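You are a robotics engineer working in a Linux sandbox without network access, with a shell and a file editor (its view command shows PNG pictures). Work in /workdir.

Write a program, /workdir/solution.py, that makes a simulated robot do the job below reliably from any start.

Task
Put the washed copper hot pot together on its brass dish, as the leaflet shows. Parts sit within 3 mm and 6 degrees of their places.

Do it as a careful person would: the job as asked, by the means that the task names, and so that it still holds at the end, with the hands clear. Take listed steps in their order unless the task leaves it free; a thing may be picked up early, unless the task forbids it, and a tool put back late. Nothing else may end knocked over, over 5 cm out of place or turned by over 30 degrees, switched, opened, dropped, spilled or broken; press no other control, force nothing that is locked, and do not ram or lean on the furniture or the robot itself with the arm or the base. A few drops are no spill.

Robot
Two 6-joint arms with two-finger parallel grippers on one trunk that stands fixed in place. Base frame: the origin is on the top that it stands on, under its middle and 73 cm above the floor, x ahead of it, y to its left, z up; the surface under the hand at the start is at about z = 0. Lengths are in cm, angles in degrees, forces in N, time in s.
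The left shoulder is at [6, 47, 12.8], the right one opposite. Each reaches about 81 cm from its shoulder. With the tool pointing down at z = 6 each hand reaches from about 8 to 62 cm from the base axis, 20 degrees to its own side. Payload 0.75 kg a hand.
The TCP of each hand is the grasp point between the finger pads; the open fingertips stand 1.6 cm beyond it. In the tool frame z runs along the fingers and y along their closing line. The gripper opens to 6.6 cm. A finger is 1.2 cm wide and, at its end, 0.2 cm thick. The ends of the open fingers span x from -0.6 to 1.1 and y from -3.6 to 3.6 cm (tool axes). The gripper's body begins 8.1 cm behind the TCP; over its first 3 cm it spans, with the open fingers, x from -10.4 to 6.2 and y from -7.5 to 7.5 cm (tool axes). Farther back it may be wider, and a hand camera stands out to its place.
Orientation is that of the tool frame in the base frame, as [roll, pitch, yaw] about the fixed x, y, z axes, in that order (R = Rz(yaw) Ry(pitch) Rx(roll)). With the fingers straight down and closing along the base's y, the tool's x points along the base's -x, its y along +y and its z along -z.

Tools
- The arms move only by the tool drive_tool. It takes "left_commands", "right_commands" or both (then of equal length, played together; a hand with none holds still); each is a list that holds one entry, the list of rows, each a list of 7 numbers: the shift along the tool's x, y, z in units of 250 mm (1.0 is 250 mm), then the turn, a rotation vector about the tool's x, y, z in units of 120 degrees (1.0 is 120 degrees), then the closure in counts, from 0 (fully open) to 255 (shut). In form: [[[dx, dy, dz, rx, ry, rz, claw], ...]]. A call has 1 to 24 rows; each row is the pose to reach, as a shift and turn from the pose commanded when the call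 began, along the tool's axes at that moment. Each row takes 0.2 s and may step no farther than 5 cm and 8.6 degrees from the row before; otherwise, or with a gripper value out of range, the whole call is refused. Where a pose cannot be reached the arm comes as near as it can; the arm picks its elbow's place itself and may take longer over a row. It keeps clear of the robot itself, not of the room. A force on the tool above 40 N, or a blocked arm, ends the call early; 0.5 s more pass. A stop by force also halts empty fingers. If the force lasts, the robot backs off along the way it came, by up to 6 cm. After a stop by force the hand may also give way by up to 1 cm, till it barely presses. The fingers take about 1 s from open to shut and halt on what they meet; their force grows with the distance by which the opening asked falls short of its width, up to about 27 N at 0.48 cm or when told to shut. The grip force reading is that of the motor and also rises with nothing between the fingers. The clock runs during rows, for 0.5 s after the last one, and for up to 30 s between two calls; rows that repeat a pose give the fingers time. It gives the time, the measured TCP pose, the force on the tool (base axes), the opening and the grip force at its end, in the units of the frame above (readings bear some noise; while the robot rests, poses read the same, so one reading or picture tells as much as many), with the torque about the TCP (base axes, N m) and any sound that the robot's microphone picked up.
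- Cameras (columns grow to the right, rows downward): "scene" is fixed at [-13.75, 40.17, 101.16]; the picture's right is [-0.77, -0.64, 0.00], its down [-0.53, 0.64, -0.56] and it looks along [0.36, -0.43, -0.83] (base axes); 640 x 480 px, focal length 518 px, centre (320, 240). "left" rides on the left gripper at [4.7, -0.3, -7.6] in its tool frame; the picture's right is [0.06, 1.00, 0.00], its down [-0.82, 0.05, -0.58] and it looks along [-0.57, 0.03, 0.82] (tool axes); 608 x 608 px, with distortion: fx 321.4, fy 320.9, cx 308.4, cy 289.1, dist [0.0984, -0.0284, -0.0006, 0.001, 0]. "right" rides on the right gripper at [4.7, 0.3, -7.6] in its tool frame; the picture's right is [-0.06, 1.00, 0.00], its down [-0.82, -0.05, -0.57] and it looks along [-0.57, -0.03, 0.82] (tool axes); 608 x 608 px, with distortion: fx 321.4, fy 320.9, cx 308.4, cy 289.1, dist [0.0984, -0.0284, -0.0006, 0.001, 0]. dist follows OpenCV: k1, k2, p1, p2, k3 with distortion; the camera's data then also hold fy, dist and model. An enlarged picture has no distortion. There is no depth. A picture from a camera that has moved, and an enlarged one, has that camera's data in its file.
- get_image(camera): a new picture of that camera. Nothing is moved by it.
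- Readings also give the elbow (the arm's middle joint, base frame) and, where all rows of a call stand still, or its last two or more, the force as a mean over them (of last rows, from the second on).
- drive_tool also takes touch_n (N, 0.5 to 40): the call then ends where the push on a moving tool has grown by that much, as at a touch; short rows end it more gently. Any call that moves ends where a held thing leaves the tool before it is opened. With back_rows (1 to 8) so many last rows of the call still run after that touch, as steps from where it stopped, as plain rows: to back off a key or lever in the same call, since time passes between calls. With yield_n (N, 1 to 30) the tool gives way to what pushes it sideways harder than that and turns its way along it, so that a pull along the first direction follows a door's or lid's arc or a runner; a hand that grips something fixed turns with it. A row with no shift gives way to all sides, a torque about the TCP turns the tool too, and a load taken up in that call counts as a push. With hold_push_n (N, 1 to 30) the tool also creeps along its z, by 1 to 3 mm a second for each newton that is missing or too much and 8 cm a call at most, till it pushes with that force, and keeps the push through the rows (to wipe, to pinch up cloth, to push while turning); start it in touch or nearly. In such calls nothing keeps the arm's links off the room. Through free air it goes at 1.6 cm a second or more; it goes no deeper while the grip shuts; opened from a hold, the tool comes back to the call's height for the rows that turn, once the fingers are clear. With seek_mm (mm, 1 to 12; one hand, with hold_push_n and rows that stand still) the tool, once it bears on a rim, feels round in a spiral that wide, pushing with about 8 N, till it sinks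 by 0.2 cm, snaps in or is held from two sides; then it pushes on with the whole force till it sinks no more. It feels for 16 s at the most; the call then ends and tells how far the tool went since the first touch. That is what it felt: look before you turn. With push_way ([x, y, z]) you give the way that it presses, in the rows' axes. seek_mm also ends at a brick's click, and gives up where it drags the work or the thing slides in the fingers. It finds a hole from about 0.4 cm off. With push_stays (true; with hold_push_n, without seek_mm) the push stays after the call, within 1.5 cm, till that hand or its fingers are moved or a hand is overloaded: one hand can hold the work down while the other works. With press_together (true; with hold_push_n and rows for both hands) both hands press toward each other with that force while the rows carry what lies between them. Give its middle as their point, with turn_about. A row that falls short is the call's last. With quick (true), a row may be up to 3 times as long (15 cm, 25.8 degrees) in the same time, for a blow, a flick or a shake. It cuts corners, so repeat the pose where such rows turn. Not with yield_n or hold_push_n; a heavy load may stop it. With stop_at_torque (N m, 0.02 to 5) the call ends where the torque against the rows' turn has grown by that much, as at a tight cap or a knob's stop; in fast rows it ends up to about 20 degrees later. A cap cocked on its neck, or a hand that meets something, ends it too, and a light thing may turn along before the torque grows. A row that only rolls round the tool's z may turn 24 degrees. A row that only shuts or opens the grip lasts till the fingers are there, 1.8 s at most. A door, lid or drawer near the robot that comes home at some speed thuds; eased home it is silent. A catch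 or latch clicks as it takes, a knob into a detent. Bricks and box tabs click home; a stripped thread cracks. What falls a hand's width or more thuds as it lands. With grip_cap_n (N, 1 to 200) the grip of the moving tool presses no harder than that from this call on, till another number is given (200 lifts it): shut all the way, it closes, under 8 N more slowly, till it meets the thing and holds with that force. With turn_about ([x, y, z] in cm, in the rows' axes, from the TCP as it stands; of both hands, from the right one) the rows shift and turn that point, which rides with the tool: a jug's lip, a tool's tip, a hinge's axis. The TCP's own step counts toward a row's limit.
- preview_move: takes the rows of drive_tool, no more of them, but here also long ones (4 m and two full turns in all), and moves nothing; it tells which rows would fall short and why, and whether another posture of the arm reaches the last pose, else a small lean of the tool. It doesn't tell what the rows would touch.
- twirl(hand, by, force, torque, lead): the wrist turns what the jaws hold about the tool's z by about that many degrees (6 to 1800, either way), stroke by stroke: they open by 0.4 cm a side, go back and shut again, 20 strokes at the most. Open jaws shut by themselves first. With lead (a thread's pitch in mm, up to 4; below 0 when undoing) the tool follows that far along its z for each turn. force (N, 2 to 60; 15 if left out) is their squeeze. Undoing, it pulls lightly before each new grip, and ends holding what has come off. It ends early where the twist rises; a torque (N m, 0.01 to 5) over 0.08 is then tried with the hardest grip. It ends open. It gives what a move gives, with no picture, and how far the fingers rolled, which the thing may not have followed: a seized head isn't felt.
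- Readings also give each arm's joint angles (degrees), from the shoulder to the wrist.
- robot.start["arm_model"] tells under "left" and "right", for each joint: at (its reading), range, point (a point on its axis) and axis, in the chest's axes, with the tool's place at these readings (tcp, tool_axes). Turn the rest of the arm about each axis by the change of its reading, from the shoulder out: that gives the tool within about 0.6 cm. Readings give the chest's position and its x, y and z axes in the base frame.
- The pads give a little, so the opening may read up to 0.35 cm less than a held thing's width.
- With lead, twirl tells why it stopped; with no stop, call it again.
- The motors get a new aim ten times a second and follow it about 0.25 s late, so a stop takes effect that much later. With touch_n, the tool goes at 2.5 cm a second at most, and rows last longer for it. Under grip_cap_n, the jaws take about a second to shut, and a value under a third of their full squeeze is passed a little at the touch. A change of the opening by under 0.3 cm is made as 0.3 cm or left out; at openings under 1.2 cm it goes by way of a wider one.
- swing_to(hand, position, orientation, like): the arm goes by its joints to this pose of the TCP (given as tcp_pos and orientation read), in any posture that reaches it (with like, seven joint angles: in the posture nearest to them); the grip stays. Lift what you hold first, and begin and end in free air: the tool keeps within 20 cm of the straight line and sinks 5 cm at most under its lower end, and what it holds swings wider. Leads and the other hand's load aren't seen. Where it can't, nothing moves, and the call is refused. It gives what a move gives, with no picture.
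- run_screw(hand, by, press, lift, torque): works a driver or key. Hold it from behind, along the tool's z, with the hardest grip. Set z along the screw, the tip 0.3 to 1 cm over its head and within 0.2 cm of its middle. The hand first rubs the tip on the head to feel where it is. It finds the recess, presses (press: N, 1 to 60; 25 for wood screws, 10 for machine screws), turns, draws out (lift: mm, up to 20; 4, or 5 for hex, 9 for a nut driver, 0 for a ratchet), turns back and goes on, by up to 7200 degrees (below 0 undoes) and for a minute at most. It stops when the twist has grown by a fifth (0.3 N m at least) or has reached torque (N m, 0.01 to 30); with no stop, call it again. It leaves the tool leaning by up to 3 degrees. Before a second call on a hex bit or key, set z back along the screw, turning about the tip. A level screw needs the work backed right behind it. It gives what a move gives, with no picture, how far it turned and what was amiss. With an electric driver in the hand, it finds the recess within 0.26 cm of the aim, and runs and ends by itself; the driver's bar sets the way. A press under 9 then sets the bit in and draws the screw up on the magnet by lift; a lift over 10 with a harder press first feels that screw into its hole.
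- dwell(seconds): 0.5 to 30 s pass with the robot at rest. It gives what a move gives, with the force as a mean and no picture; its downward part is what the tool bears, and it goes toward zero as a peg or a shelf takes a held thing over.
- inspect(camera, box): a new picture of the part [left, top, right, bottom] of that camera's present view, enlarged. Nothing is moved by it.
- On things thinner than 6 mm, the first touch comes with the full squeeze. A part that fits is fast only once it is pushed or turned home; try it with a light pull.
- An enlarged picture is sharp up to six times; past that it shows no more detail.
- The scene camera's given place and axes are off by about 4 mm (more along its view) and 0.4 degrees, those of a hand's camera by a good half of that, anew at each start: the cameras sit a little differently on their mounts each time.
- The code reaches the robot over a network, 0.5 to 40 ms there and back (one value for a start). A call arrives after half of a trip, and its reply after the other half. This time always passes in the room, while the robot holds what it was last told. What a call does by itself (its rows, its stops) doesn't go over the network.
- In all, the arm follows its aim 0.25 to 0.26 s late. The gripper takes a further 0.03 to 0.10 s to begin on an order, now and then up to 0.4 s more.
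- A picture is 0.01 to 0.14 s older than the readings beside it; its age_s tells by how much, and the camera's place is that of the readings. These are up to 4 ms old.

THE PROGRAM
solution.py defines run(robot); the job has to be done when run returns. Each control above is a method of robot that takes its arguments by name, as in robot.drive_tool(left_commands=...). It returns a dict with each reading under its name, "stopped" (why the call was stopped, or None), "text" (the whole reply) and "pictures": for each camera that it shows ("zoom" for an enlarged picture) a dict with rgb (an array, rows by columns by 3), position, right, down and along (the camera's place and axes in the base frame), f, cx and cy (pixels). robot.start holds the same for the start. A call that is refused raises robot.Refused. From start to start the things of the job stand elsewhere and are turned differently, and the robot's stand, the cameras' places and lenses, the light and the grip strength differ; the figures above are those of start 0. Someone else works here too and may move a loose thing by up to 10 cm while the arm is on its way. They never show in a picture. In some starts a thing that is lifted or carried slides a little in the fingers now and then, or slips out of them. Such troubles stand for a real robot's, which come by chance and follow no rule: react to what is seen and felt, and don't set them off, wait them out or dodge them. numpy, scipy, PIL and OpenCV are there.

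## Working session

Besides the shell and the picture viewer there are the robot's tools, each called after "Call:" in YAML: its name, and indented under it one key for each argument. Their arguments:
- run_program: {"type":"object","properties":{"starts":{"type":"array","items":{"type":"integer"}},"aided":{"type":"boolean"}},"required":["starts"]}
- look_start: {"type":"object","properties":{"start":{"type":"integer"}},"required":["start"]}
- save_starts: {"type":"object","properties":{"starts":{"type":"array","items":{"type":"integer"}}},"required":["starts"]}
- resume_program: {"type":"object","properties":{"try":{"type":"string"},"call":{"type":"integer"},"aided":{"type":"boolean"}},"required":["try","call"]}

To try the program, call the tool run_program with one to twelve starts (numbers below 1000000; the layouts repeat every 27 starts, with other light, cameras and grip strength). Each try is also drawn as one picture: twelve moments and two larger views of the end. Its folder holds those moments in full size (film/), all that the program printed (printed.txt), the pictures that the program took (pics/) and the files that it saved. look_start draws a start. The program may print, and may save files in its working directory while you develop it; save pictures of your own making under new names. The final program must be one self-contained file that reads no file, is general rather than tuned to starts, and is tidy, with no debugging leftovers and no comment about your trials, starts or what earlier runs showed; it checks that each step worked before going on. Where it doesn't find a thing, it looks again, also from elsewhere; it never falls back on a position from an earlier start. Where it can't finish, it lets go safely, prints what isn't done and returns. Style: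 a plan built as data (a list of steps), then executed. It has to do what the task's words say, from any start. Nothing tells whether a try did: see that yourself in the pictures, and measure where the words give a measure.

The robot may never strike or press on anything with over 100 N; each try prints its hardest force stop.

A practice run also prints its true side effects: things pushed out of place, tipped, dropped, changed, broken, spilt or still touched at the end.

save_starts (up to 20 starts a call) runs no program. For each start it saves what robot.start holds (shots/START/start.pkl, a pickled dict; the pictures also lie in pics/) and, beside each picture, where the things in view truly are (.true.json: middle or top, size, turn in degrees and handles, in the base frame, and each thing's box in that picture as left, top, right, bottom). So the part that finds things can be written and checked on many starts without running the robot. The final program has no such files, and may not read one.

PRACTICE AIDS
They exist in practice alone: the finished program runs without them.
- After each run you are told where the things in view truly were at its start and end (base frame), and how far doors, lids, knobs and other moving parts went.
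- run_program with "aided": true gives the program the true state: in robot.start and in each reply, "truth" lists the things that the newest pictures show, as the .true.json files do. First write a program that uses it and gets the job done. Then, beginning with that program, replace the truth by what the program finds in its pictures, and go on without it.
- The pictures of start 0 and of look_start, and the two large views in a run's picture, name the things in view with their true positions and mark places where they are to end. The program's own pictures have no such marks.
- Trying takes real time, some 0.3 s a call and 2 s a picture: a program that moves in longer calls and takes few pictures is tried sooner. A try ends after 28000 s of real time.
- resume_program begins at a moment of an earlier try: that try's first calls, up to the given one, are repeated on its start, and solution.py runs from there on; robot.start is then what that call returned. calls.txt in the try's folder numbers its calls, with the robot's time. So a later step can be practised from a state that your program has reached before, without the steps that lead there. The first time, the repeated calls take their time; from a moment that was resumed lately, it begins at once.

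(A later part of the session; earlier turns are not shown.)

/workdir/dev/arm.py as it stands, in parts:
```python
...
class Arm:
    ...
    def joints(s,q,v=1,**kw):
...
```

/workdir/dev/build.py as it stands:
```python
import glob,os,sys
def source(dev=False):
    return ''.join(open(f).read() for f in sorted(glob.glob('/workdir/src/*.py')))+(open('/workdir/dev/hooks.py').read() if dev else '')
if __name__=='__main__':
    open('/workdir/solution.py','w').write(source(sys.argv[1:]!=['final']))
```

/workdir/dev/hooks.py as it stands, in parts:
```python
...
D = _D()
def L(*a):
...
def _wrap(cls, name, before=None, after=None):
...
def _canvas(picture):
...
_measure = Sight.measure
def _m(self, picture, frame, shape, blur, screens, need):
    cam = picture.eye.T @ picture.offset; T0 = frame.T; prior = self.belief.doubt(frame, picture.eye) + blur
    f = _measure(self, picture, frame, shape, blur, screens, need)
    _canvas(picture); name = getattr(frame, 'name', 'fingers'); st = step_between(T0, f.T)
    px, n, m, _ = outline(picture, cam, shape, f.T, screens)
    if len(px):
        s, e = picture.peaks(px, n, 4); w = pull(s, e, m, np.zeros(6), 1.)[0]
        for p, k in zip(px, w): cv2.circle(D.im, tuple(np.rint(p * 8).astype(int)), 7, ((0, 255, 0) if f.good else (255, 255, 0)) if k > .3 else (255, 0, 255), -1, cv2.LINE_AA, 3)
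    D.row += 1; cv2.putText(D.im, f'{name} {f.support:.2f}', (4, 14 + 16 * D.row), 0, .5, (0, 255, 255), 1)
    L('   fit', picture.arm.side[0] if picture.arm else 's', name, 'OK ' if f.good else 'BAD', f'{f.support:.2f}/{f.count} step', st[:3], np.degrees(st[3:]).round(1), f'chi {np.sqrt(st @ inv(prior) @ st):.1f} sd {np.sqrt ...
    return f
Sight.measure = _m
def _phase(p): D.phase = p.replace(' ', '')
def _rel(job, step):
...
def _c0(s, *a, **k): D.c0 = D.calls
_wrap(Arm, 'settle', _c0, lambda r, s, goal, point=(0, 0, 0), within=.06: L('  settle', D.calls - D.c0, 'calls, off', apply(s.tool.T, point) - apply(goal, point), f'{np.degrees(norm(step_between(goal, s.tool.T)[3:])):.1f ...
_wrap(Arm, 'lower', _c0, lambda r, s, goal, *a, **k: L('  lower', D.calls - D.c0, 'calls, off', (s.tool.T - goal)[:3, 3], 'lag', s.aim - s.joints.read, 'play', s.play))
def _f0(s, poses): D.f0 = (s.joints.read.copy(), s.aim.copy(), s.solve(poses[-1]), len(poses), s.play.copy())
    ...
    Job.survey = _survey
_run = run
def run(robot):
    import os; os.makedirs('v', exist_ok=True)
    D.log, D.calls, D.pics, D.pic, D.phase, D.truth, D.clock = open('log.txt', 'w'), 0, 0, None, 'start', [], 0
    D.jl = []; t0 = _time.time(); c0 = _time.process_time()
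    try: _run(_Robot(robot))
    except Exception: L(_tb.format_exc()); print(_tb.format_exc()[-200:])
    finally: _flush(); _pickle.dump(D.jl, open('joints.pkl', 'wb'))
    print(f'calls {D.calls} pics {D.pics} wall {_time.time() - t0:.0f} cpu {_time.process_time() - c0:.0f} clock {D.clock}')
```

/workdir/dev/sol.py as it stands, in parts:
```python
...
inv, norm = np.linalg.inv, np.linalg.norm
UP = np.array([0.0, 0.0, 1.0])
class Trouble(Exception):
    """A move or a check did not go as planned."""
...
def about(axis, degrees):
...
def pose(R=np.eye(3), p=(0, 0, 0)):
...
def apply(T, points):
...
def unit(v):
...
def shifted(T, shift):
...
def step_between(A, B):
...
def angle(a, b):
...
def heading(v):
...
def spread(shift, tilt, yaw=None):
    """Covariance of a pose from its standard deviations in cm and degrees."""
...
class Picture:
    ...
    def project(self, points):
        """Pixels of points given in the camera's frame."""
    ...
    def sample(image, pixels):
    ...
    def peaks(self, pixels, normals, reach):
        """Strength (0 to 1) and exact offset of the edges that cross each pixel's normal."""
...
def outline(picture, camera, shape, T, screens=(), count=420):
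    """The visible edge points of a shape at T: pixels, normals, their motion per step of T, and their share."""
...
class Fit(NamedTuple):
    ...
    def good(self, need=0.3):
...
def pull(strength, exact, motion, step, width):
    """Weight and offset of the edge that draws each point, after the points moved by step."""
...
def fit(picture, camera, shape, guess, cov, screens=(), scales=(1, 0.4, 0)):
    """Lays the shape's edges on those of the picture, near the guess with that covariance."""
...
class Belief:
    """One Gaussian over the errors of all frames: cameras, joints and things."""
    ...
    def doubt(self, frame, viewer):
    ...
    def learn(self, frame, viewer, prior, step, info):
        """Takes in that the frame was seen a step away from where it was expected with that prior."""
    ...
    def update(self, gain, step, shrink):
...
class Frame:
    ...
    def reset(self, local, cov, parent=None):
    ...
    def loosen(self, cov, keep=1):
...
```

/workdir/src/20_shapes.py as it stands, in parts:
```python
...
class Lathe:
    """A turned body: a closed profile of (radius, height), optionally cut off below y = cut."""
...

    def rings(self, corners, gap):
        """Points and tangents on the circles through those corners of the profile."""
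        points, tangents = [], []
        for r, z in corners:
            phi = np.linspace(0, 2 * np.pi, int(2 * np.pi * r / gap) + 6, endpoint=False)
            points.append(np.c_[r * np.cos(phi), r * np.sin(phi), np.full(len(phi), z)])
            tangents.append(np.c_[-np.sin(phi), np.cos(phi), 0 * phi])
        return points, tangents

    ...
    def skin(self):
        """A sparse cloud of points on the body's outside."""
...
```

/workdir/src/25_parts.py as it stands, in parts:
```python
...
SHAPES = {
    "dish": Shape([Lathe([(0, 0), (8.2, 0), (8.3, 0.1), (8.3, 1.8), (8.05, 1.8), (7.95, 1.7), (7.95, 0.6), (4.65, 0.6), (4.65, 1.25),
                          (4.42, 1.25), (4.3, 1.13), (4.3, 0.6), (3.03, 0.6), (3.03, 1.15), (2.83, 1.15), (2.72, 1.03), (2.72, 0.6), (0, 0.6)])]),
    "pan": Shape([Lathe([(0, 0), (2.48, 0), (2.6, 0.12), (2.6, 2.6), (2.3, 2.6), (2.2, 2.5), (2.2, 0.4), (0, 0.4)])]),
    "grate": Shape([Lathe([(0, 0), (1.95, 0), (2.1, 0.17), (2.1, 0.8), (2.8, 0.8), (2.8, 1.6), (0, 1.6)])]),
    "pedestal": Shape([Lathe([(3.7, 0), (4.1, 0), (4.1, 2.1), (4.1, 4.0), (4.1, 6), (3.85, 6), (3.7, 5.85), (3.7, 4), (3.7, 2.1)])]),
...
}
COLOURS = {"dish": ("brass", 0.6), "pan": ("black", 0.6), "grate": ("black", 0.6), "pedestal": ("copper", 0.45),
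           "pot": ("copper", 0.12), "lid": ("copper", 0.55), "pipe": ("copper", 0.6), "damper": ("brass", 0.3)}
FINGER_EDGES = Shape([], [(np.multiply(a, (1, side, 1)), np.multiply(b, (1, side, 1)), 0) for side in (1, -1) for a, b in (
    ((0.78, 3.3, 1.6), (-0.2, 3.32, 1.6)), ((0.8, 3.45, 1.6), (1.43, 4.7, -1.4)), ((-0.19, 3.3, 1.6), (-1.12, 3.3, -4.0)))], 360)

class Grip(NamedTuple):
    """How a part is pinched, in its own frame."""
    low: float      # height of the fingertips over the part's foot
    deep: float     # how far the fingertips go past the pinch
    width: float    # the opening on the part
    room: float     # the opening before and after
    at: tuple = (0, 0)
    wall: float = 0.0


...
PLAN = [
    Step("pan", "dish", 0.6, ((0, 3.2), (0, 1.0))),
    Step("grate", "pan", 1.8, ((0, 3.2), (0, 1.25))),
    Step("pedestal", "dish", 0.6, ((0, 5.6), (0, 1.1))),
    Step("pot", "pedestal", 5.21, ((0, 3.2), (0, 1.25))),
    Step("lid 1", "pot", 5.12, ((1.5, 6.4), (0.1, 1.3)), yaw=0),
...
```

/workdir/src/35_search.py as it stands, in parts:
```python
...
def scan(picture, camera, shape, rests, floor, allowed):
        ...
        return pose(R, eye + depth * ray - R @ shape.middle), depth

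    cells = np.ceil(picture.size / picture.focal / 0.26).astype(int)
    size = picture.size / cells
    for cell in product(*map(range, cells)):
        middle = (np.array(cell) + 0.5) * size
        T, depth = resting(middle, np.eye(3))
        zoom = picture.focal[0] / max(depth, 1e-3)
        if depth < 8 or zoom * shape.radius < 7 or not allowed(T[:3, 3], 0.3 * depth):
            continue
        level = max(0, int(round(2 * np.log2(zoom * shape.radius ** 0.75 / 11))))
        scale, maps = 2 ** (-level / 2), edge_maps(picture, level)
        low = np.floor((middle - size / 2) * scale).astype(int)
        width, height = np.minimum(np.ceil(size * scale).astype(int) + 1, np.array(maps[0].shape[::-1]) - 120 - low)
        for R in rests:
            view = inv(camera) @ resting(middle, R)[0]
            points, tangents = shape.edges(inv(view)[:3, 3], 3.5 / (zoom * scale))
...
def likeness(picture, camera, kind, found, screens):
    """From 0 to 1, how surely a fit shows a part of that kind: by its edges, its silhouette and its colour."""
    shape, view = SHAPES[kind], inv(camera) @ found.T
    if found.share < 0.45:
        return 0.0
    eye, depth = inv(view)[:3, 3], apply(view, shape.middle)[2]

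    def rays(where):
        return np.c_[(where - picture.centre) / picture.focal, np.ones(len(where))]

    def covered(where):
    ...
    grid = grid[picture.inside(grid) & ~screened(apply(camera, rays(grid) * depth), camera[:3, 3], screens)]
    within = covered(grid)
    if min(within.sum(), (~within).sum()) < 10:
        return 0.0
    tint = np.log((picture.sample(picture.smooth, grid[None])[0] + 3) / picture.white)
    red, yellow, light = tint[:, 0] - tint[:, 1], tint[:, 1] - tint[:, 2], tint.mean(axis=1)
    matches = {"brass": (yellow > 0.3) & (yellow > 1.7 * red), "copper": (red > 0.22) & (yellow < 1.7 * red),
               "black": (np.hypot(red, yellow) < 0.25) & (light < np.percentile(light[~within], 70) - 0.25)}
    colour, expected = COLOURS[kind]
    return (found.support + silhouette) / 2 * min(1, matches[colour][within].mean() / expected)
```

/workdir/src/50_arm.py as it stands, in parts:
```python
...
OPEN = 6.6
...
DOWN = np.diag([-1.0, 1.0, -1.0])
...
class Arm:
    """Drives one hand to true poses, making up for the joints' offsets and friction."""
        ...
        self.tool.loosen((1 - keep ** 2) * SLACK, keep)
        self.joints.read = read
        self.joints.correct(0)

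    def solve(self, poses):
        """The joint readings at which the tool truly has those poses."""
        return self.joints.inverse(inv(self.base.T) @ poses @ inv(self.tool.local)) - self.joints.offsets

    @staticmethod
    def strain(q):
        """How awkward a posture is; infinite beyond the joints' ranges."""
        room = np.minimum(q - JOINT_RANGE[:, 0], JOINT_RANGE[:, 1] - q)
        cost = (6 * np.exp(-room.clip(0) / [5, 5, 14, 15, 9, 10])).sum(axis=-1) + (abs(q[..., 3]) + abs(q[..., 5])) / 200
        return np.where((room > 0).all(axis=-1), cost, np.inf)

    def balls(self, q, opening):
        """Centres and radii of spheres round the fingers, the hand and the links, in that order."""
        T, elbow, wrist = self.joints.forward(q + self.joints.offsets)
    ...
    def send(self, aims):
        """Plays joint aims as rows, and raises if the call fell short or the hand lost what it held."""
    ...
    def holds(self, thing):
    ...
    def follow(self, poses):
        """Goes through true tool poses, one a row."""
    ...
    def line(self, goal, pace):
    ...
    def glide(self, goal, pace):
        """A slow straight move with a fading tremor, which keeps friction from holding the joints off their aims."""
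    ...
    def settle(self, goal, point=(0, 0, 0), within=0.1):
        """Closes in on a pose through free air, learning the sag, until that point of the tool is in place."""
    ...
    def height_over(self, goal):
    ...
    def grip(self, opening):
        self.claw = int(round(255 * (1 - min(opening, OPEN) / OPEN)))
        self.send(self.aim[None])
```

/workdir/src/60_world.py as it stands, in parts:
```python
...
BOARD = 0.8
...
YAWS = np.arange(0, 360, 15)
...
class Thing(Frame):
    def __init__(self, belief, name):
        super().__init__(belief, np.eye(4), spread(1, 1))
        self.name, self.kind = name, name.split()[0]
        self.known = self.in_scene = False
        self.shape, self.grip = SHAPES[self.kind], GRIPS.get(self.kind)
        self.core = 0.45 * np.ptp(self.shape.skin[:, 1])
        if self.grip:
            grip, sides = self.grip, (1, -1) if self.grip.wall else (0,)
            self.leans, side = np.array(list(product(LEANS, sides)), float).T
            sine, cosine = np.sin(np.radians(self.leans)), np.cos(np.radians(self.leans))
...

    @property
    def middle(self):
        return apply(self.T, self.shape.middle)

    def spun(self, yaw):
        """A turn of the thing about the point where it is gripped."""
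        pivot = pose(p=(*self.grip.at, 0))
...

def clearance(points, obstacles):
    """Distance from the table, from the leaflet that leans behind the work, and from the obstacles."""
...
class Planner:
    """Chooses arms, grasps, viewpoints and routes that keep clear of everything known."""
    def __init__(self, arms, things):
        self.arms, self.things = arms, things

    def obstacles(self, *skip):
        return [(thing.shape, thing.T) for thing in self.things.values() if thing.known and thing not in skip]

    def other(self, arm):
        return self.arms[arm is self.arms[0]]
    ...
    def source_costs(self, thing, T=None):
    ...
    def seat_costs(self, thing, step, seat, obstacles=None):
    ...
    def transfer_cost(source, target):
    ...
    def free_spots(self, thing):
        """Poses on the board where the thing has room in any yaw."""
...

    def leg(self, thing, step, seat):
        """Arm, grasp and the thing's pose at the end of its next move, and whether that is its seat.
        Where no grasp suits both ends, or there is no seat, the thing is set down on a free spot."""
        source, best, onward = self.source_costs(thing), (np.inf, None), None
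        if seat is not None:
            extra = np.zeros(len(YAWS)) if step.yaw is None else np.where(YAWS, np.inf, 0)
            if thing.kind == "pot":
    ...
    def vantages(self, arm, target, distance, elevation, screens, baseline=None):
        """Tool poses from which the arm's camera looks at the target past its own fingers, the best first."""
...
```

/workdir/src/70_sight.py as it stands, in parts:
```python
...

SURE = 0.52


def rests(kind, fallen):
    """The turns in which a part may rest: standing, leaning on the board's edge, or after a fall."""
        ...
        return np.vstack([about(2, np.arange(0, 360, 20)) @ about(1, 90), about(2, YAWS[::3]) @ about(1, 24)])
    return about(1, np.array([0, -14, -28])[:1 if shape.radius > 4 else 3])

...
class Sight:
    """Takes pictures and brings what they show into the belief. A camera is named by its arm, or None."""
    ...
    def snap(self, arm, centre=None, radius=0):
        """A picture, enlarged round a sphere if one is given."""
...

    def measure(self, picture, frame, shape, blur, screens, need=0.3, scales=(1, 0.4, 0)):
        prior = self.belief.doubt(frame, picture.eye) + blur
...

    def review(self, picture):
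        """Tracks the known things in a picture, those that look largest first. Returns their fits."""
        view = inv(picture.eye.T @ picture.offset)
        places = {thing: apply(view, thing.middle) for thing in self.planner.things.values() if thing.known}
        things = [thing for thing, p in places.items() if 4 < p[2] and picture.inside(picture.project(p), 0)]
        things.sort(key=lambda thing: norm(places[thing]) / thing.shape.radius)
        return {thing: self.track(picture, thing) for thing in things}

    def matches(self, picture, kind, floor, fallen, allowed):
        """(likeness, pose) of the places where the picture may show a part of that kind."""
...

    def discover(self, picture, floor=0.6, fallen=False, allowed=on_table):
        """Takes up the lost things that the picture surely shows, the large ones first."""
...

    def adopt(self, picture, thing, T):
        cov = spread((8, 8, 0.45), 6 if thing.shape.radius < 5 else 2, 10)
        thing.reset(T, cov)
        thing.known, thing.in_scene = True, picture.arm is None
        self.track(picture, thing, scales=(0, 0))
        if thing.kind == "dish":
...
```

View /workdir/dev/m1.png

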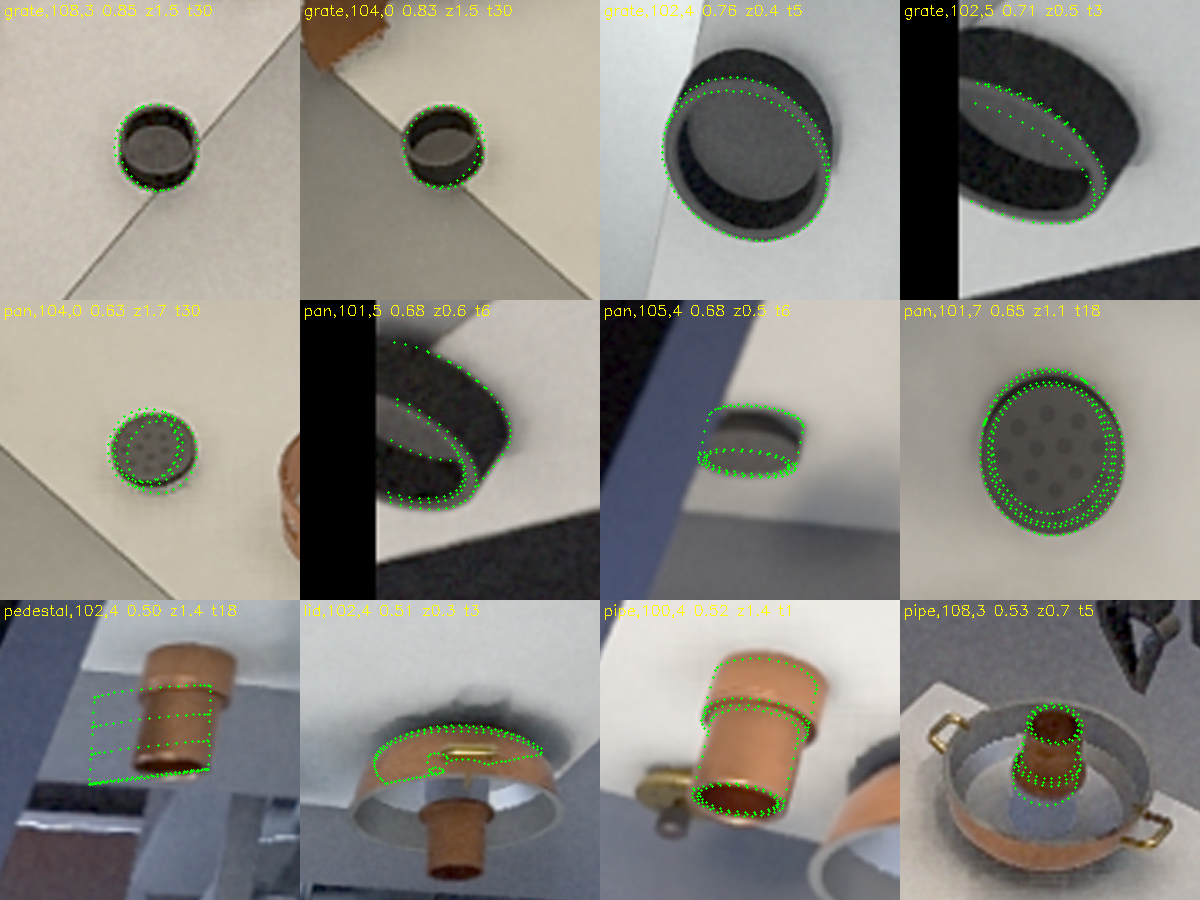

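```bash
cd /workdir && cat > dev/ed.py <<'E'
def sub(p, old, new, count=1):
    p='/workdir/'+p;s=open(p).read(); assert old in s, (p, old); open(p,'w').write(s.replace(old,new) if count==0 else s.replace(old,new,count))
def between(p, a, b, new):
    p='/workdir/'+p;s=open(p).read(); i=s.index(a); j=s.index(b,i) if b else len(s); open(p,'w').write(s[:i]+new+s[j:])
E
python3 - <<'E'
import sys;sys.path.insert(0,'/workdir/dev')
from ed import *
p='src/25_parts.py'
between(p,'COLOURS =','FINGER_EDGES =','')
sub(p,'''class Grip(NamedTuple):''','''class Look(NamedTuple):
    """How a part is told from other things."""
    colour: str
    share: float            # the share of its outline that has that colour
    sure: float             # the likeness from which a match counts
    tilts: tuple = (0,)     # how it may lean on the board's edge
    plain: tuple = None     # radius and height of a face that is evenly lit


LOOKS = {
    "dish": Look("brass", 0.6, 0.5),
    "pan": Look("black", 0.6, 0.56, (0, -14)),
    "grate": Look("black", 0.6, 0.6, (0, -14), (2.3, 1.6)),
    "pedestal": Look("copper", 0.45, 0.51),
    "pot": Look("copper", 0.12, 0.45),
    "lid": Look("copper", 0.55, 0.54),
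    "pipe": Look("copper", 0.6, 0.57, (0, -14)),
    "damper": Look("brass", 0.3, 0.5, (0, -14, -28)),
}


class Grip(NamedTuple):''')
p='src/35_search.py'
sub(p,"shape, view = SHAPES[kind], inv(camera) @ found.T","shape, look, view = SHAPES[kind], LOOKS[kind], inv(camera) @ found.T")
between(p,"    colour, expected =",None,'''    score = (found.support + silhouette) / 2 * min(1, matches[look.colour][within].mean() / look.share)
    if look.plain:
        radius, height = look.plain
        face = np.vstack(Lathe.rings([(radius * k, height) for k in (0.3, 0.7, 1)], 0.5)[0])
        shade = np.log(picture.sample(picture.smooth, picture.project(apply(view, face))[None])[0].mean(axis=1) + 3)
        score *= np.mean(abs(shade - np.median(shade)) < 0.25)
    return score
''')
sub(p,"if depth < 8 or zoom","if not 8 < depth < 2.3 * eye[2] or zoom")
sub('src/20_shapes.py',"    def rings(self, corners, gap):","    @staticmethod\n    def rings(corners, gap):")
p='src/70_sight.py'
sub(p,"SURE = 0.52\n\n\n","")
sub(p,"    return about(1, np.array([0, -14, -28])[:1 if shape.radius > 4 else 3])","    return about(1, np.array(LOOKS[kind].tilts))")
between(p,"    def measure(self","    def review(self",'''    def measure(self, picture, frame, shape, blur, screens, need=0.3, scales=(1, 0.4, 0), learn=True):
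        prior = self.belief.doubt(frame, picture.eye) + blur
        found = fit(picture, picture.eye.T @ picture.offset, shape, frame.T, prior, screens, scales)
        if learn and found.good(need):
            self.belief.learn(frame, picture.eye, prior, step_between(frame.T, found.T), found.info)
        return found

    def track(self, picture, thing, jump=None, **options):
        """Fits a thing near where it is believed to be, or a jump away if it clearly fits better there."""
        ray = thing.middle - picture.eye.T[:3, 3]
        blur = spread(0.012 + 0.3 * norm(ray) / picture.focal[0], 0.35)
        blur[:3, :3] += np.outer(ray, ray) * (0.02 / thing.shape.radius) ** 2
        screens = self.screens(picture.arm, thing)
        if jump is not None:
            near, far = (self.measure(picture, thing, thing.shape, blur + k * jump, screens, learn=False) for k in (0, 1))
            if far.good(0.36) and far.share > 0.25 and near.support < 0.8 * far.support:
                thing.loosen(jump)
        return self.measure(picture, thing, thing.shape, blur, screens, **options)

''')
sub(p,"    def review(self, picture):","    def review(self, picture, *skip, **options):")
sub(p,"for thing in self.planner.things.values() if thing.known}","for thing in self.planner.known(*skip)}")
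sub(p,"self.track(picture, thing) for thing in things}","self.track(picture, thing, **options) for thing in things}")
between(p,"    def discover(self","    def adopt(self",'''    def discover(self, pictures, floor=0.6, fallen=False, allowed=on_table):
        """Takes up the lost things that the pictures surely show, the large ones first."""
        for large in True, False:
            kinds = sorted({thing.kind for thing in self.planner.lost() if (thing.shape.radius > 5) == large})
            rated = [(*match, kind, picture) for kind in kinds for picture in pictures
                     for match in self.matches(picture, kind, floor, fallen, allowed)]
            for score, T, kind, picture in sorted(rated, key=lambda item: -item[0]):
                thing = next((each for each in self.planner.lost() if each.kind == kind), None)
                if not thing or score < LOOKS[kind].sure:
                    continue
                rivals = [each for each in self.planner.known() if not each.parent and not thing.dropped
                          and norm((each.middle - apply(T, thing.shape.middle))[:2]) < max(each.core, thing.core)]
                if all(large and each.shape.radius < 5 for each in rivals):
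                    for each in rivals:
                        each.known = False
                    self.adopt(picture, thing, T)

''')
sub(p,"        thing.known, thing.in_scene = True, picture.arm is None\n","        thing.known, thing.dropped, thing.in_scene = True, False, picture.arm is None\n")
p='src/60_world.py'
sub(p,"self.known = self.in_scene = False","self.known = self.dropped = self.in_scene = False")
between(p,"    def obstacles(self","    def other(self",'''    def known(self, *skip):
        stack = self.things["dish"].known
        return [thing for thing in self.things.values()
                if thing.known and thing not in skip and (stack or not isinstance(thing.parent, Thing))]

    def lost(self):
        return [thing for thing in self.things.values() if not thing.known]

    def obstacles(self, *skip):
        return [(thing.shape, thing.T) for thing in self.known(*skip)]

''')
sub(p,"        self.arms, self.things = arms, things\n","        self.arms, self.things = arms, things\n        self.chance, self.setbacks = np.random.default_rng(0), 0\n")
sub(p,"        source, best, onward = self.source_costs(thing), (np.inf, None), None\n","        source, best, onward = self.source_costs(thing), (np.inf, None), None\n        source = source + 3 * max(self.setbacks - 1, 0) * self.chance.random(source.shape)\n")
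E
cat > src/80_job.py <<'E'


# ---------------------------------------------------------------- the job

TILES = [np.array([29.0, y, 0]) for y in (-52, -20, 12, 44)]
SPOTS = [np.array([x, y, 0.0]) for x, y in ((30, 38), (30, -38), (22, 10), (22, -10), (42, 18), (42, -18), (14, 28), (14, -28),
                                            (42, 52), (42, -52), (18, -62), (18, 62))]
SLIDE = spread(0.5, 7)
NUDGE = spread((0.9, 0.9, 0.15), 3, 6)
PATIENCE = 7


class Job:
    def __init__(self, robot):
        belief = Belief()
        self.arms = [Arm(robot, belief, side) for side in ("left", "right")]
        self.things = {name: Thing(belief, name) for name in ["dish"] + [step.part for step in PLAN]}
        self.planner = Planner(self.arms, self.things)
        self.sight = Sight(robot, belief, self.planner)
        self.built, self.uncalibrated = [], list(self.arms)

    # moving about

    def travel(self, arm, goal):
        arm.follow(self.planner.route(arm, goal))

    def park(self, arm):
        home = pose(DOWN, arm.shoulder[:3, 3] + [21, 0, 13])
        if norm(arm.tool.T[:3, 3] - home[:3, 3]) > 3:
            self.travel(arm, home)

    def rise(self, arm, height):
        """Lifts the hand straight up, as far as it reaches."""
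        poses = arm.line(shifted(arm.tool.T, height * UP), 0.2)
        strain = arm.strain(arm.solve(poses))
        beyond = np.flatnonzero(np.isinf(strain) & np.maximum.accumulate(np.isfinite(strain)))
        arm.follow(poses[:beyond[0]] if len(beyond) else poses)

    def face(self, arm, target, distance, elevation, screens, baseline=None):
        """Brings an empty hand's camera to look at the target. Returns whether there was a way."""
        for tool in self.planner.vantages(arm, target, distance, elevation, screens, baseline)[:4]:
            try:
                route = self.planner.route(arm, tool)
            except Trouble:
                continue
            arm.follow(route)
            arm.grip(OPEN)
            return True
        return False

    # finding things

    def overlook(self, arm, spot, elevation=55):
        """A picture of a spot from well above it, taken into the belief; none if the arm finds no way."""
        self.park(self.planner.other(arm))
        if not self.face(arm, spot, 40, elevation, []):
            return []
        picture = self.sight.snap(arm)
        self.sight.review(picture)
        return [picture]

    def survey(self):
        """Checks that the loose things lie where they did, and searches for those that do not."""
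        for arm in self.arms:
            self.park(arm)
        pictures = [self.sight.snap(None, tile, 32) for tile in TILES]
        fits = [self.sight.review(picture, *self.stack()[1:], learn=False) for picture in pictures]
        for thing in self.planner.known():
            own = [each[thing] for each in fits if thing in each]
            if any(found.good() for found in own):
                thing.in_scene = thing.in_scene or any(found.good(0.45) and found.share > 0.8 for found in own)
            elif thing.in_scene and any(found.share > 0.8 for found in own):
                thing.known = False
        self.sight.discover(pictures)
        while self.uncalibrated and self.things["dish"].known:
            self.sight.discover(self.overlook(self.uncalibrated[0], self.things["dish"].T[:3, 3]))
            self.uncalibrated.pop(0)
        for thing in self.planner.lost():
            if thing.last is not None:
                self.search_near(thing)
        for spot, far in [(spot, far) for far in (False, True) for spot in SPOTS]:
            if self.planner.lost():
                pictures = self.overlook(self.arms[(spot[1] < 0) != far], spot)
                for fallen in (False, True)[:1 + any(thing.last is not None for thing in self.planner.lost())]:
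                    self.sight.discover(pictures, fallen=fallen)
        if self.planner.lost():
            raise Trouble("not found: " + ", ".join(thing.name for thing in self.planner.lost()))

    def search_near(self, thing):
        """Looks round the place where a thing was last, from both sides; a dropped one may lie on the stack."""
        place = thing.last * [1, 1, 0]
        floors = [0.6] + thing.dropped * [self.top(each) for each in self.stack() if each.kind in ("dish", "grate", "lid")]
        for arm in sorted(self.arms, key=lambda arm: norm(arm.shoulder[:3, 3] - place)):
            pictures = [] if thing.known else self.overlook(arm, place)
            for fallen, floor in product((False, True)[:1 + thing.dropped], floors):
                centre, radius = (place, 30) if floor < BOARD else (self.things["dish"].middle, 8)
                self.sight.discover(pictures, floor, fallen, lambda p, margin: norm((p - centre)[:2]) < radius + margin)

    def lose(self, thing, dropped=False):
        thing.known, thing.dropped = False, dropped
        thing.reset(thing.T, spread(1, 1))

    # checking the stack

    def stack(self):
        return [self.things["dish"]] + [self.things[step.part] for step in self.built]

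    @staticmethod
    def top(thing):
        return thing.T[2, 3] + thing.shape.lathes[0].profile[:, 1].max()

    def seat(self, step):
        return self.things[step.on].T @ pose(about(2, step.yaw or 0), step.rise * UP)

    def misfit(self, step):
        """How far the part is from its seat: sideways, and in height or tilt at its rim."""
        thing = self.things[step.part]
        miss = inv(self.seat(step)) @ thing.T
        aside = norm(miss[:2, 3]) + (0 if step.yaw is None else 0.3 * thing.shape.radius * abs(miss[1, 0]))
        return aside, abs(miss[2, 3]) + thing.shape.radius * np.radians(angle(miss[:3, 2], UP))

    def sits(self, step):
        aside, height = self.misfit(step)
        return aside < 0.3 and height < 0.3 + 0.01 * self.things[step.part].shape.radius

    def watch(self, arms, step):
        """Measures a part against the stack with those arms' cameras."""
        thing, base, dish = self.things[step.part], self.things[step.on], self.things["dish"]
        centre = (thing.middle + base.middle) / 2
        radius = max(each.shape.span + norm(each.middle - centre) for each in (thing, base))
        thing.loosen(spread(0.1, 1.2))
        dish.loosen(spread((0.05, 0.05, 0), 0, 0.3))
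        marks = sorted((each for each in self.stack() if each is not thing), key=lambda each: (each is not base, -each.core))
        part_seen = stack_seen = False
        for arm in arms:
            picture = self.sight.snap(arm, centre, radius)
            stack_seen |= any([self.sight.track(picture, each).good() for each in marks])
            part_seen |= self.sight.track(picture, thing, None if part_seen else SLIDE).good()
        if not stack_seen:
            self.lose(dish)
            raise Trouble(f"the {base.name} is not where it was")
        if not part_seen:
            if not any(arm.held is thing for arm in self.arms):
                self.lose(thing, dropped=True)
            raise Trouble(f"the {thing.name} was not seen over its seat")

    # handling parts

    def spot(self, arm, thing):
        picture = self.sight.snap(arm)
        thing.loosen(spread(0.15, 1.5))
        if not self.sight.track(picture, thing, NUDGE).good():
            self.lose(thing)
            raise Trouble(f"the {thing.name} is not where it was")
        self.sight.review(picture, thing)

    def pick(self, arm, thing, grasp):
        grip, tool = thing.grip, thing.T @ grasp
        clear = (thing.shape.skin[:, 2].max() - grip.low + 1.3) * UP
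        back = UP if tool[2, 0] < 0 else tool[:3, 2] / tool[2, 2]
        hovers = shifted(tool, np.outer(np.arange(max(14 - tool[2, 3], 7), 3, -1), back))
        self.park(self.planner.other(arm))
        self.travel(arm, hovers[np.isfinite(arm.strain(arm.solve(hovers))).argmax()])
        arm.grip(OPEN)
        self.spot(arm, thing)
        for _ in range(3):
            above = shifted(thing.T @ grasp, clear)
            arm.settle(above, within=0.2)
            self.spot(arm, thing)
            if norm(shifted(thing.T @ grasp, clear)[:3, 3] - above[:3, 3]) < 0.5:
                break
        arm.grip(grip.room)
        tool = thing.T @ grasp
        arm.settle(shifted(tool, clear), within=0.2)
        arm.glide(tool, 0.12)
        if arm.height_over(tool) < 0.7:
            arm.settle(tool, within=0.13)
        if arm.height_over(tool) < 0.5:
            arm.grip(0)
        if not arm.holds(thing):
            arm.grip(grip.room)
            self.lose(thing)
            raise Trouble(f"the fingers did not close on the {thing.name}")
        thing.reset(inv(grasp), spread(0.2, 3), arm.tool)
        arm.held, thing.in_scene = thing, False
        self.rise(arm, 3)
        arm.settle(shifted(tool, 3 * UP), within=0.4)

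    def place(self, arm, step, goal):
        thing, base, helper = self.things[step.part], self.things[step.on], self.planner.other(arm)
        seat = inv(base.T) @ goal
        (wide, high), (aside, low) = step.stops

        def tool(aside, up):
            T = base.T @ seat @ pose(p=(0, aside, up)) @ inv(thing.local)
            if np.isinf(arm.strain(arm.solve(T))):
                raise Trouble(f"the {thing.name} cannot be brought to its seat in this grip")
            return T

        def align():
            for _ in range(4):
                arm.settle(tool(aside, low), thing.local[:3, 3])
                self.watch(eyes, step)
                miss = apply(tool(aside, low) @ thing.local, thing.shape.skin) - apply(thing.T, thing.shape.skin)
                if norm(miss[:, :2], axis=1).max() < 0.2 and abs(miss[:, 2]).max() < 0.45:
                    return

        self.travel(arm, tool(wide, high))
        target = goal[:3, 3] + UP
        screens = [screen for screen in self.sight.screens(helper, thing, *self.stack()) if not isinstance(screen[0], Block)]
        eyes = [helper] * self.face(helper, target, 24, 28, screens, unit(arm.camera.T[:3, 3] - target)) + [arm]
        self.watch(eyes, step)
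        arm.settle(tool(wide, high), thing.local[:3, 3], within=0.2)
        arm.glide(tool(aside + wide / 3, low + 1), 0.25)
        for probe in np.vstack([np.zeros((2, 3)), 0.16 * about(2, [0, 120, 240])[..., 0]]):
            align()
            for push in 0.25, 0.7, 1.2:
                arm.glide(shifted(tool(aside / 2, 0), probe - push * UP), 0.06)
                if arm.height_over(tool(0, 0)) < 0.15:
                    break
            self.watch(eyes, step)
            if self.misfit(step)[1] < 0.3 + 0.02 * thing.shape.radius:
                break
            arm.glide(tool(aside, low), 0.15)
        else:
            raise Trouble(f"the {thing.name} did not go down into its seat")
        self.release(arm, base)
        for _ in range(2):
            self.watch(eyes, step)
            if self.sits(step):
                local = pose(about(2, heading(thing.local[:3, 0])), (*thing.local[:2, 3], step.rise))
                thing.reset(local, spread((0.04, 0.04, 0.04), 0.25, 0.5), base)
                return self.built.append(step)
        raise Trouble(f"the {thing.name} does not sit right")

    def set_down(self, arm, goal):
        thing = arm.held
        self.travel(arm, shifted(goal, 3 * UP) @ inv(thing.local))
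        picture = self.sight.snap(arm)
        self.sight.track(picture, thing, SLIDE)
        self.sight.review(picture, thing)
        arm.settle(shifted(goal, 1.5 * UP) @ inv(thing.local), thing.local[:3, 3], within=0.3)
        arm.glide(shifted(goal, -0.8 * UP) @ inv(thing.local), 0.1)
        self.release(arm, None)

    def release(self, arm, base):
        thing, arm.held = arm.held, None
        thing.reset(inv(base.T) @ thing.T if base else thing.T, spread(0.15, 2) if base else spread(0.5, 3), base)
        arm.grip(thing.grip.room)
        self.rise(arm, thing.shape.skin[:, 2].max() - thing.grip.low + 2)
        arm.grip(OPEN)

    def match_lids(self, step):
        """Gives each lid the side of the pot that is easier for it."""
        first, second = self.things["lid 1"], self.things["lid 2"]
        sources = [self.planner.source_costs(lid) for lid in (first, second)]
        seats = [self.planner.seat_costs(first, step, self.seat(step) @ pose(about(2, yaw))) for yaw in (0, 180)]
        costs = np.minimum([[self.planner.transfer_cost(source, seat) for seat in seats] for source in sources], 200)
        if np.trace(costs[::-1]) < np.trace(costs):
            first.name, second.name = second.name, first.name
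            self.things.update({lid.name: lid for lid in (first, second)})

    def assemble(self, step):
        if step.yaw == 0 and not any(self.things[name].parent for name in ("lid 1", "lid 2")):
            self.match_lids(step)
        thing = self.things[step.part]
        for _ in range(3):
            arm, grasp, goal, final = self.planner.leg(thing, step, self.seat(step))
            self.pick(arm, thing, grasp)
            if final:
                return self.place(arm, step, goal)
            self.set_down(arm, goal)
        raise Trouble(f"found no grip to bring the {thing.name} to its seat")

    def recover(self):
        """Frees both hands: what is still held is set down on the board."""
        for arm in self.arms:
            if arm.held and not arm.holds(arm.held):
                self.lose(arm.held, dropped=True)
                arm.held = None
            if arm.held:
                self.rise(arm, 3.5)
                self.set_down(arm, self.planner.resting_place(arm))
            else:
                arm.grip(max(arm.opening, 2))
                if self.planner.hemmed_in(arm):
                    self.rise(arm, 6)
                arm.grip(OPEN)

    def execute(self, plan):
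        """Works through the steps, and after a setback frees the hands, looks again and tries anew."""
        self.planner.setbacks = 0
        while self.planner.setbacks < PATIENCE and len(self.built) < len(plan):
            try:
                if self.planner.setbacks:
                    self.recover()
                self.survey()
                self.assemble(next(step for step in plan if step not in self.built))
                self.planner.setbacks = 0
            except Trouble as trouble:
                print(f"Setback: {trouble}.")
                self.planner.setbacks += 1
        return [step for step in plan if step not in self.built]

    def leave(self):
        for _ in range(3):
            try:
                if self.planner.setbacks:
                    self.recover()
                for arm in self.arms:
                    self.park(arm)
                return
            except Trouble as trouble:
                print(f"Setback: {trouble}.")
                self.planner.setbacks += 1


def run(robot):
    job = Job(robot)
    undone = job.execute(PLAN)
    job.leave()
    for step in undone:
        print(f"Not done: the {step.part} is not on the {step.on}.")
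    if not undone:
        print("The hot pot stands assembled on its dish.")
E
python3 - <<'E'
import sys;sys.path.insert(0,'/workdir/dev')
from ed import *
p='src/60_world.py'
sub(p,'''    def spun(self, yaw):''','''    @property
    def last(self):
        """Where it was last known to be, if it ever was."""
        return self.middle if self.local[:3, 3].any() else None

    def spun(self, yaw):''')
sub(p,'''    def leg(self, thing''','''    def resting_place(self, arm):
        """Where the arm can set down what it holds."""
        thing = arm.held
        places = np.array([spot @ thing.spun(yaw) for spot in self.free_spots(thing) for yaw in YAWS])
        tools = places @ inv(thing.local)
        q = arm.solve(tools)
        cost = arm.strain(q) + arm.strain(arm.solve(shifted(tools, 4 * UP))) + self.setbacks * self.chance.random(len(q))
        cost += 0.1 * norm(places[:, :3, 3] - thing.T[:3, 3], axis=1)
        centres, radii = arm.balls(q, thing.grip.room)
        cost += 30 * (0.5 - (clearance(centres, self.obstacles(thing)) - radii).min(axis=1)).clip(0)
        if np.isinf(cost.min()):
            raise Trouble(f"no place to set the {thing.name} down")
        return places[cost.argmin()]

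    def hemmed_in(self, arm):
        centres, radii = arm.balls(arm.joints.read, arm.opening)
        everything = [(thing.shape, thing.T) for thing in self.things.values()]
        return (clearance(centres, everything) - radii).min() < 4

    def leg(self, thing''')
sub('src/50_arm.py','''        self.claw = int(round(255 * (1 - min(opening, OPEN) / OPEN)))
        self.send(self.aim[None])''','''        claw = int(round(255 * (1 - min(opening, OPEN) / OPEN)))
        if claw != self.claw or opening - self.opening > 0.3:
            self.claw = claw
            self.send(self.aim[None])''')
p='dev/hooks.py'
between(p,"def _m(self, picture","def _phase",'''def _m(self, picture, frame, shape, blur, screens, need=.3, scales=(1, .4, 0), learn=True):
    cam = picture.eye.T @ picture.offset; T0 = frame.T; prior = self.belief.doubt(frame, picture.eye) + blur
    f = _measure(self, picture, frame, shape, blur, screens, need, scales, learn)
    name = getattr(frame, 'name', 'fingers'); st = step_between(T0, f.T); good = f.good(need)
    if not learn and picture.arm: D.alt.append(f'{f.support:.2f}'); return f
    alt, D.alt = D.alt, []
    if f.count < 12: return f
    _canvas(picture)
    if picture.arm and good: D.fits.append(dict(call=D.calls, name=name, phase=D.phase, view=inv(cam) @ f.T, cam=cam, T=f.T, support=f.support, count=f.count, share=f.share, screens=[(next((k for k, v in SHAPES.items() if v is s), None) or s.__dict__, S) for s, S in screens]))
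    px, n, m, _ = outline(picture, cam, shape, f.T, screens)
    if len(px):
        s, e = picture.peaks(px, n, 4); w = pull(s, e, m, np.zeros(6), 1.)[0]
        for p, k in zip(px, w): cv2.circle(D.im, tuple(np.rint(p * 8).astype(int)), 7, ((0, 255, 0) if good else (255, 255, 0)) if k > .3 else (255, 0, 255), -1, cv2.LINE_AA, 3)
    D.row += 1; cv2.putText(D.im, f'{name} {f.support:.2f}', (4, 14 + 16 * D.row), 0, .5, (0, 255, 255), 1)
    L('   fit', picture.arm.side[0] if picture.arm else 's', name, 'OK ' if good else 'BAD', f'{f.support:.2f}/{f.count}/{f.share:.1f} step', st[:3], np.degrees(st[3:]).round(1), f'chi {np.sqrt(st @ inv(prior) @ st):.1f} sd {np.sqrt(np.trace(prior[:3, :3]) / 3):.2f}', *alt)
    return f
Sight.measure = _m
''')
between(p,"_wrap(Arm, 'lower'","_run = run",'''_wrap(Arm, 'glide', None, lambda r, s, goal, pace: pace != .25 and L('  glide off', (s.tool.T - goal)[:3, 3], 'lag-sag', s.aim - s.joints.read - s.sag))
_wrap(Job, 'survey', lambda s: (_phase('survey'), L('SURVEY')))
_wrap(Job, 'recover', lambda s: (_phase('recover'), L('RECOVER')))
_wrap(Job, 'overlook', lambda s, arm, spot, *a: L(' overlook', arm.side, spot, 'lost', [t.name for t in s.planner.lost()]))
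_wrap(Job, 'assemble')
_wrap(Sight, 'adopt', None, lambda r, s, pic, th, T: L(' ADOPT', th.name, pic.arm.side if pic.arm else 'scene', th.middle, 'tilt', round(angle(th.T[:3, 2], UP))))
_wrap(Sight, 'matches', None, lambda r, s, pic, kind, floor, fallen, *a: r and max(q for q, _ in r) > .35 and L('   match', kind, floor, fallen, [(round(float(q), 2), T[:3, 3].round().tolist()) for q, T in r if q > .35]))
''')
sub(p,"D.jl = []; ","D.fits = []; D.alt = []; ")
sub(p,"_pickle.dump(D.jl, open('joints.pkl', 'wb'))","_pickle.dump(D.fits, open('fits.pkl', 'wb'))")
sub(p,"within=.06: L(","within=.1: L(")
sub(p,"'lag', s.aim - s.joints.read))","'sag', s.sag))")
E
export OMP_NUM_THREADS=1; python3 dev/build.py && python3 -c "import solution" && timeout 560 python3 dev/det2.py 100,101,102,103,104,105,108,110 b | tr '\n' ' '; python3 dev/an4.py b | grep "pan\|grate\|pipe\|lid"
```

```text
100 30s 101 32s 102 31s 103 30s 104 33s 105 34s 108 32s 110 32s pan scene 28 [0.64 0.66 0.69 0.71 0.74] F [(0.63, 'grate', 104, 1), (0.62, 'grate', 110, 0), (0.62, 'grate', 110, 1), (0.58, 'grate', 108, 2)]
pan hand 14 [0.11 0.6  0.66 0.76 0.82] F [(0.68, '-', 101, 5), (0.65, 'grate', 101, 7), (0.65, 'grate', 100, 4), (0.63, '-', 101, 4)]
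grate scene 22 [0.7  0.71 0.84 0.87 0.89] F [(0.43, 'pan', 108, 3), (0.36, 'pan', 105, 0), (0.35, 'pan', 108, 1), (0.35, 'pan', 108, 2)]
grate hand 15 [0.26 0.48 0.57 0.71 0.87] F [(0.44, 'pan', 102, 4), (0.42, 'pan', 103, 6), (0.39, 'pot', 104, 7), (0.3, 'pot', 102, 7)]
pot scene 15 [0.41 0.5  0.54 0.57 0.62] F [(0.39, 'lid', 103, 1), (0.34, '-', 105, 1), (0.31, '-', 105, 0), (0.3, '-', 105, 2)]
lid scene 26 [0.57 0.61 0.69 0.73 0.79] F [(0.44, '-', 110, 3), (0.37, '-', 110, 3), (0.37, '-', 101, 3), (0.34, '-', 100, 2)]
lid hand 12 [0.63 0.65 0.66 0.68 0.75] F [(0.47, '-', 108, 4), (0.46, '-', 101, 4), (0.44, '-', 101, 4), (0.43, '-', 101, 4)]
pipe scene 22 [0.67 0.69 0.71 0.72 0.75] F [(0.61, 'pot', 110, 1), (0.59, 'pot', 110, 0), (0.53, '-', 108, 3), (0.53, 'pot', 104, 0)]
pipe hand 9 [0.03 0.12 0.47 0.64 0.69] F [(0.52, '-', 100, 4), (0.51, '-', 100, 4), (0.5, 'pot', 100, 7), (0.49, 'pot', 102, 7)]
```

```bash
cd /workdir && python3 - <<'E'
import sys;sys.path.insert(0,'/workdir/dev')
from ed import *
sub('src/80_job.py','''        if self.planner.lost():
            raise Trouble("not found: " + ", ".join(thing.name for thing in self.planner.lost()))
''','''        missing = self.planner.lost()
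        if missing:
            for thing in self.planner.known(*self.stack()):
                self.lose(thing)
            raise Trouble("not found: " + ", ".join(thing.name for thing in missing))
''')
E
python3 dev/build.py
```

```text
(no output)
```

Call:
run_program:
  starts: [200,201,202,203]

```text
start 200: the program ran to its end; ended at 33 s after 11 calls; force stops 0; side effects: none; picture: runs/017_start200/film.png
truly, at the start (base frame, cm): brass dish middle [29.2, 3.4, 1.7], turned -38.0 degrees; ash pan middle [20.2, 25.8, 2.1], turned 111.0 degrees; charcoal grate middle [25.5, -12.8, 1.6], turned -89.0 degrees; copper pedestal middle [38.1, 25.4, 3.8], turned 127.0 degrees; copper pot middle [42.8, -25.0, 5.8], turned 76.0 degrees; half lid middle [48.0, 37.5, 2.3], turned -177.0 degrees; half lid middle [22.6, 41.4, 2.3], turned 27.0 degrees; chimney pipe middle [15.2, -16.3, 3.7], turned -153.0 degrees; damper middle [26.3, -36.0, 2.4], turned -89.0 degrees; white prep board middle [35.0, 6.4, 0.4], turned -89.0 degrees; hot pot leaflet middle [66.3, 8.1, 13.3], turned -92.0 degrees
truly, at the end (base frame, cm): brass dish middle [29.2, 3.4, 1.7], turned -38.0 degrees; ash pan middle [20.2, 25.8, 2.1], turned 111.0 degrees; charcoal grate middle [25.5, -12.8, 1.6], turned -89.0 degrees; copper pedestal middle [38.1, 25.4, 3.8], turned 127.0 degrees; copper pot middle [42.8, -25.0, 5.8], turned 76.0 degrees; half lid middle [48.0, 37.5, 2.3], turned -177.0 degrees; half lid middle [22.6, 41.4, 2.3], turned 27.0 degrees; chimney pipe middle [15.2, -16.3, 3.7], turned -153.0 degrees; damper middle [26.3, -36.0, 2.4], turned -89.0 degrees; white prep board middle [35.0, 6.4, 0.4], turned -89.0 degrees
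vey
    pictures = self.overlook(self.arms[(spot[1] < 0) != far], spot)
                             ~~~~~~~~~^^^^^^^^^^^^^^^^^^^^^^
TypeError: list indices must be integers or slices, not numpy.bool

calls 11 pics 6 wall 35 cpu 13 clock 32.9

start 201: the program ran to its end; ended at 34 s after 12 calls; force stops 0; side effects: none; picture: runs/017_start201/film.png
truly, at the start (base frame, cm): brass dish middle [40.3, 9.9, 1.7], turned 156.0 degrees; ash pan middle [21.3, 16.0, 2.1], turned -153.0 degrees; charcoal grate middle [22.5, -31.9, 1.6], turned -44.0 degrees; copper pedestal middle [39.2, 27.2, 3.8], turned 1.0 degrees; copper pot middle [38.8, -28.3, 5.8], turned -90.0 degrees; half lid middle [42.1, 47.8, 2.3], turned -49.0 degrees; half lid middle [14.6, 30.5, 2.0], turned 95.0 degrees; chimney pipe middle [19.9, -18.3, 4.1], turned 88.0 degrees; damper middle [16.5, -9.7, 2.1], turned -114.0 degrees; white prep board middle [35.0, 6.6, 0.4], turned -89.0 degrees; hot pot leaflet middle [65.8, 3.9, 13.3], turned -91.0 degrees
truly, at the end (base frame, cm): brass dish middle [40.3, 9.9, 1.7], turned 156.0 degrees; ash pan middle [21.3, 16.0, 2.1], turned -153.0 degrees; charcoal grate middle [22.5, -31.9, 1.6], turned -44.0 degrees; copper pedestal middle [39.2, 27.2, 3.8], turned 1.0 degrees; copper pot middle [38.8, -28.3, 5.8], turned -90.0 degrees; half lid middle [42.1, 47.8, 2.3], turned -49.0 degrees; half lid middle [14.6, 30.5, 2.0], turned 95.0 degrees; chimney pipe middle [19.9, -18.3, 4.1], turned 88.0 degrees; damper middle [16.5, -9.7, 2.1], turned -114.0 degrees; white prep board middle [35.0, 6.6, 0.4], turned -89.0 degrees; hot pot leaflet middle [65.8, 3.9, 13.3], turned -91.0 degrees
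vey
    pictures = self.overlook(self.arms[(spot[1] < 0) != far], spot)
                             ~~~~~~~~~^^^^^^^^^^^^^^^^^^^^^^
TypeError: list indices must be integers or slices, not numpy.bool

calls 12 pics 6 wall 36 cpu 14 clock 33.6

start 202: the program ran to its end; ended at 36 s after 12 calls; force stops 0; side effects: none; picture: runs/017_start202/film.png
truly, at the start (base frame, cm): brass dish middle [35.4, -7.7, 1.7], turned -144.0 degrees; ash pan middle [19.0, 13.0, 2.1], turned -5.0 degrees; charcoal grate middle [15.2, 2.4, 0.8], turned 82.0 degrees; copper pedestal middle [36.4, 12.2, 3.8], turned 32.0 degrees; copper pot middle [42.7, -33.1, 5.8], turned 178.0 degrees; half lid middle [51.0, 31.7, 2.3], turned -125.0 degrees; half lid middle [18.4, 32.9, 2.3], turned 47.0 degrees; chimney pipe middle [16.3, -35.3, 3.9], turned -111.0 degrees; damper middle [25.2, -33.4, 2.4], turned -16.0 degrees; white prep board middle [35.3, -4.4, 0.4], turned -91.0 degrees; hot pot leaflet middle [65.9, -0.6, 13.3], turned -90.0 degrees
truly, at the end (base frame, cm): brass dish middle [35.4, -7.7, 1.7], turned -144.0 degrees; ash pan middle [19.0, 13.0, 2.1], turned -5.0 degrees; charcoal grate middle [15.2, 2.4, 0.8], turned 82.0 degrees; copper pedestal middle [36.4, 12.2, 3.8], turned 32.0 degrees; copper pot middle [42.7, -33.1, 5.8], turned 178.0 degrees; half lid middle [51.0, 31.7, 2.3], turned -125.0 degrees; half lid middle [18.4, 32.9, 2.3], turned 47.0 degrees; chimney pipe middle [16.3, -35.3, 3.9], turned -111.0 degrees; damper middle [25.2, -33.4, 2.4], turned -16.0 degrees; white prep board middle [35.3, -4.4, 0.4], turned -91.0 degrees; hot pot leaflet middle [65.9, -0.6, 13.3], turned -90.0 degrees
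vey
    pictures = self.overlook(self.arms[(spot[1] < 0) != far], spot)
                             ~~~~~~~~~^^^^^^^^^^^^^^^^^^^^^^
TypeError: list indices must be integers or slices, not numpy.bool

calls 12 pics 6 wall 37 cpu 14 clock 35.6

start 203: the program ran to its end; ended at 35 s after 12 calls; force stops 0; side effects: none; picture: runs/017_start203/film.png
truly, at the start (base frame, cm): brass dish middle [44.6, -3.3, 1.7], turned 170.0 degrees; ash pan middle [25.5, -1.7, 2.1], turned 64.0 degrees; charcoal grate middle [28.2, -21.3, 1.6], turned -157.0 degrees; copper pedestal middle [47.3, 18.7, 3.8], turned 176.0 degrees; copper pot middle [41.7, -37.9, 5.8], turned 174.0 degrees; half lid middle [44.5, 36.8, 2.3], turned 50.0 degrees; half lid middle [23.8, 35.4, 2.3], turned -81.0 degrees; chimney pipe middle [18.8, -31.3, 4.1], turned 123.0 degrees; damper middle [16.8, -15.9, 2.1], turned -127.0 degrees; white prep board middle [35.5, -1.0, 0.4], turned -90.0 degrees; hot pot leaflet middle [66.9, -0.8, 13.3], turned -91.0 degrees
truly, at the end (base frame, cm): brass dish middle [44.6, -3.3, 1.7], turned 170.0 degrees; ash pan middle [25.5, -1.7, 2.1], turned 64.0 degrees; charcoal grate middle [28.2, -21.3, 1.6], turned -157.0 degrees; copper pedestal middle [47.3, 18.7, 3.8], turned 176.0 degrees; copper pot middle [41.7, -37.9, 5.8], turned 174.0 degrees; half lid middle [44.5, 36.8, 2.3], turned 50.0 degrees; half lid middle [23.8, 35.4, 2.3], turned -81.0 degrees; chimney pipe middle [18.8, -31.3, 4.1], turned 123.0 degrees; damper middle [16.8, -15.9, 2.1], turned -127.0 degrees; white prep board middle [35.5, -1.0, 0.4], turned -90.0 degrees; hot pot leaflet middle [66.9, -0.8, 13.3], turned -91.0 degrees
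vey
    pictures = self.overlook(self.arms[(spot[1] < 0) != far], spot)
                             ~~~~~~~~~^^^^^^^^^^^^^^^^^^^^^^
TypeError: list indices must be integers or slices, not numpy.bool

calls 12 pics 6 wall 36 cpu 14 clock 34.7
```

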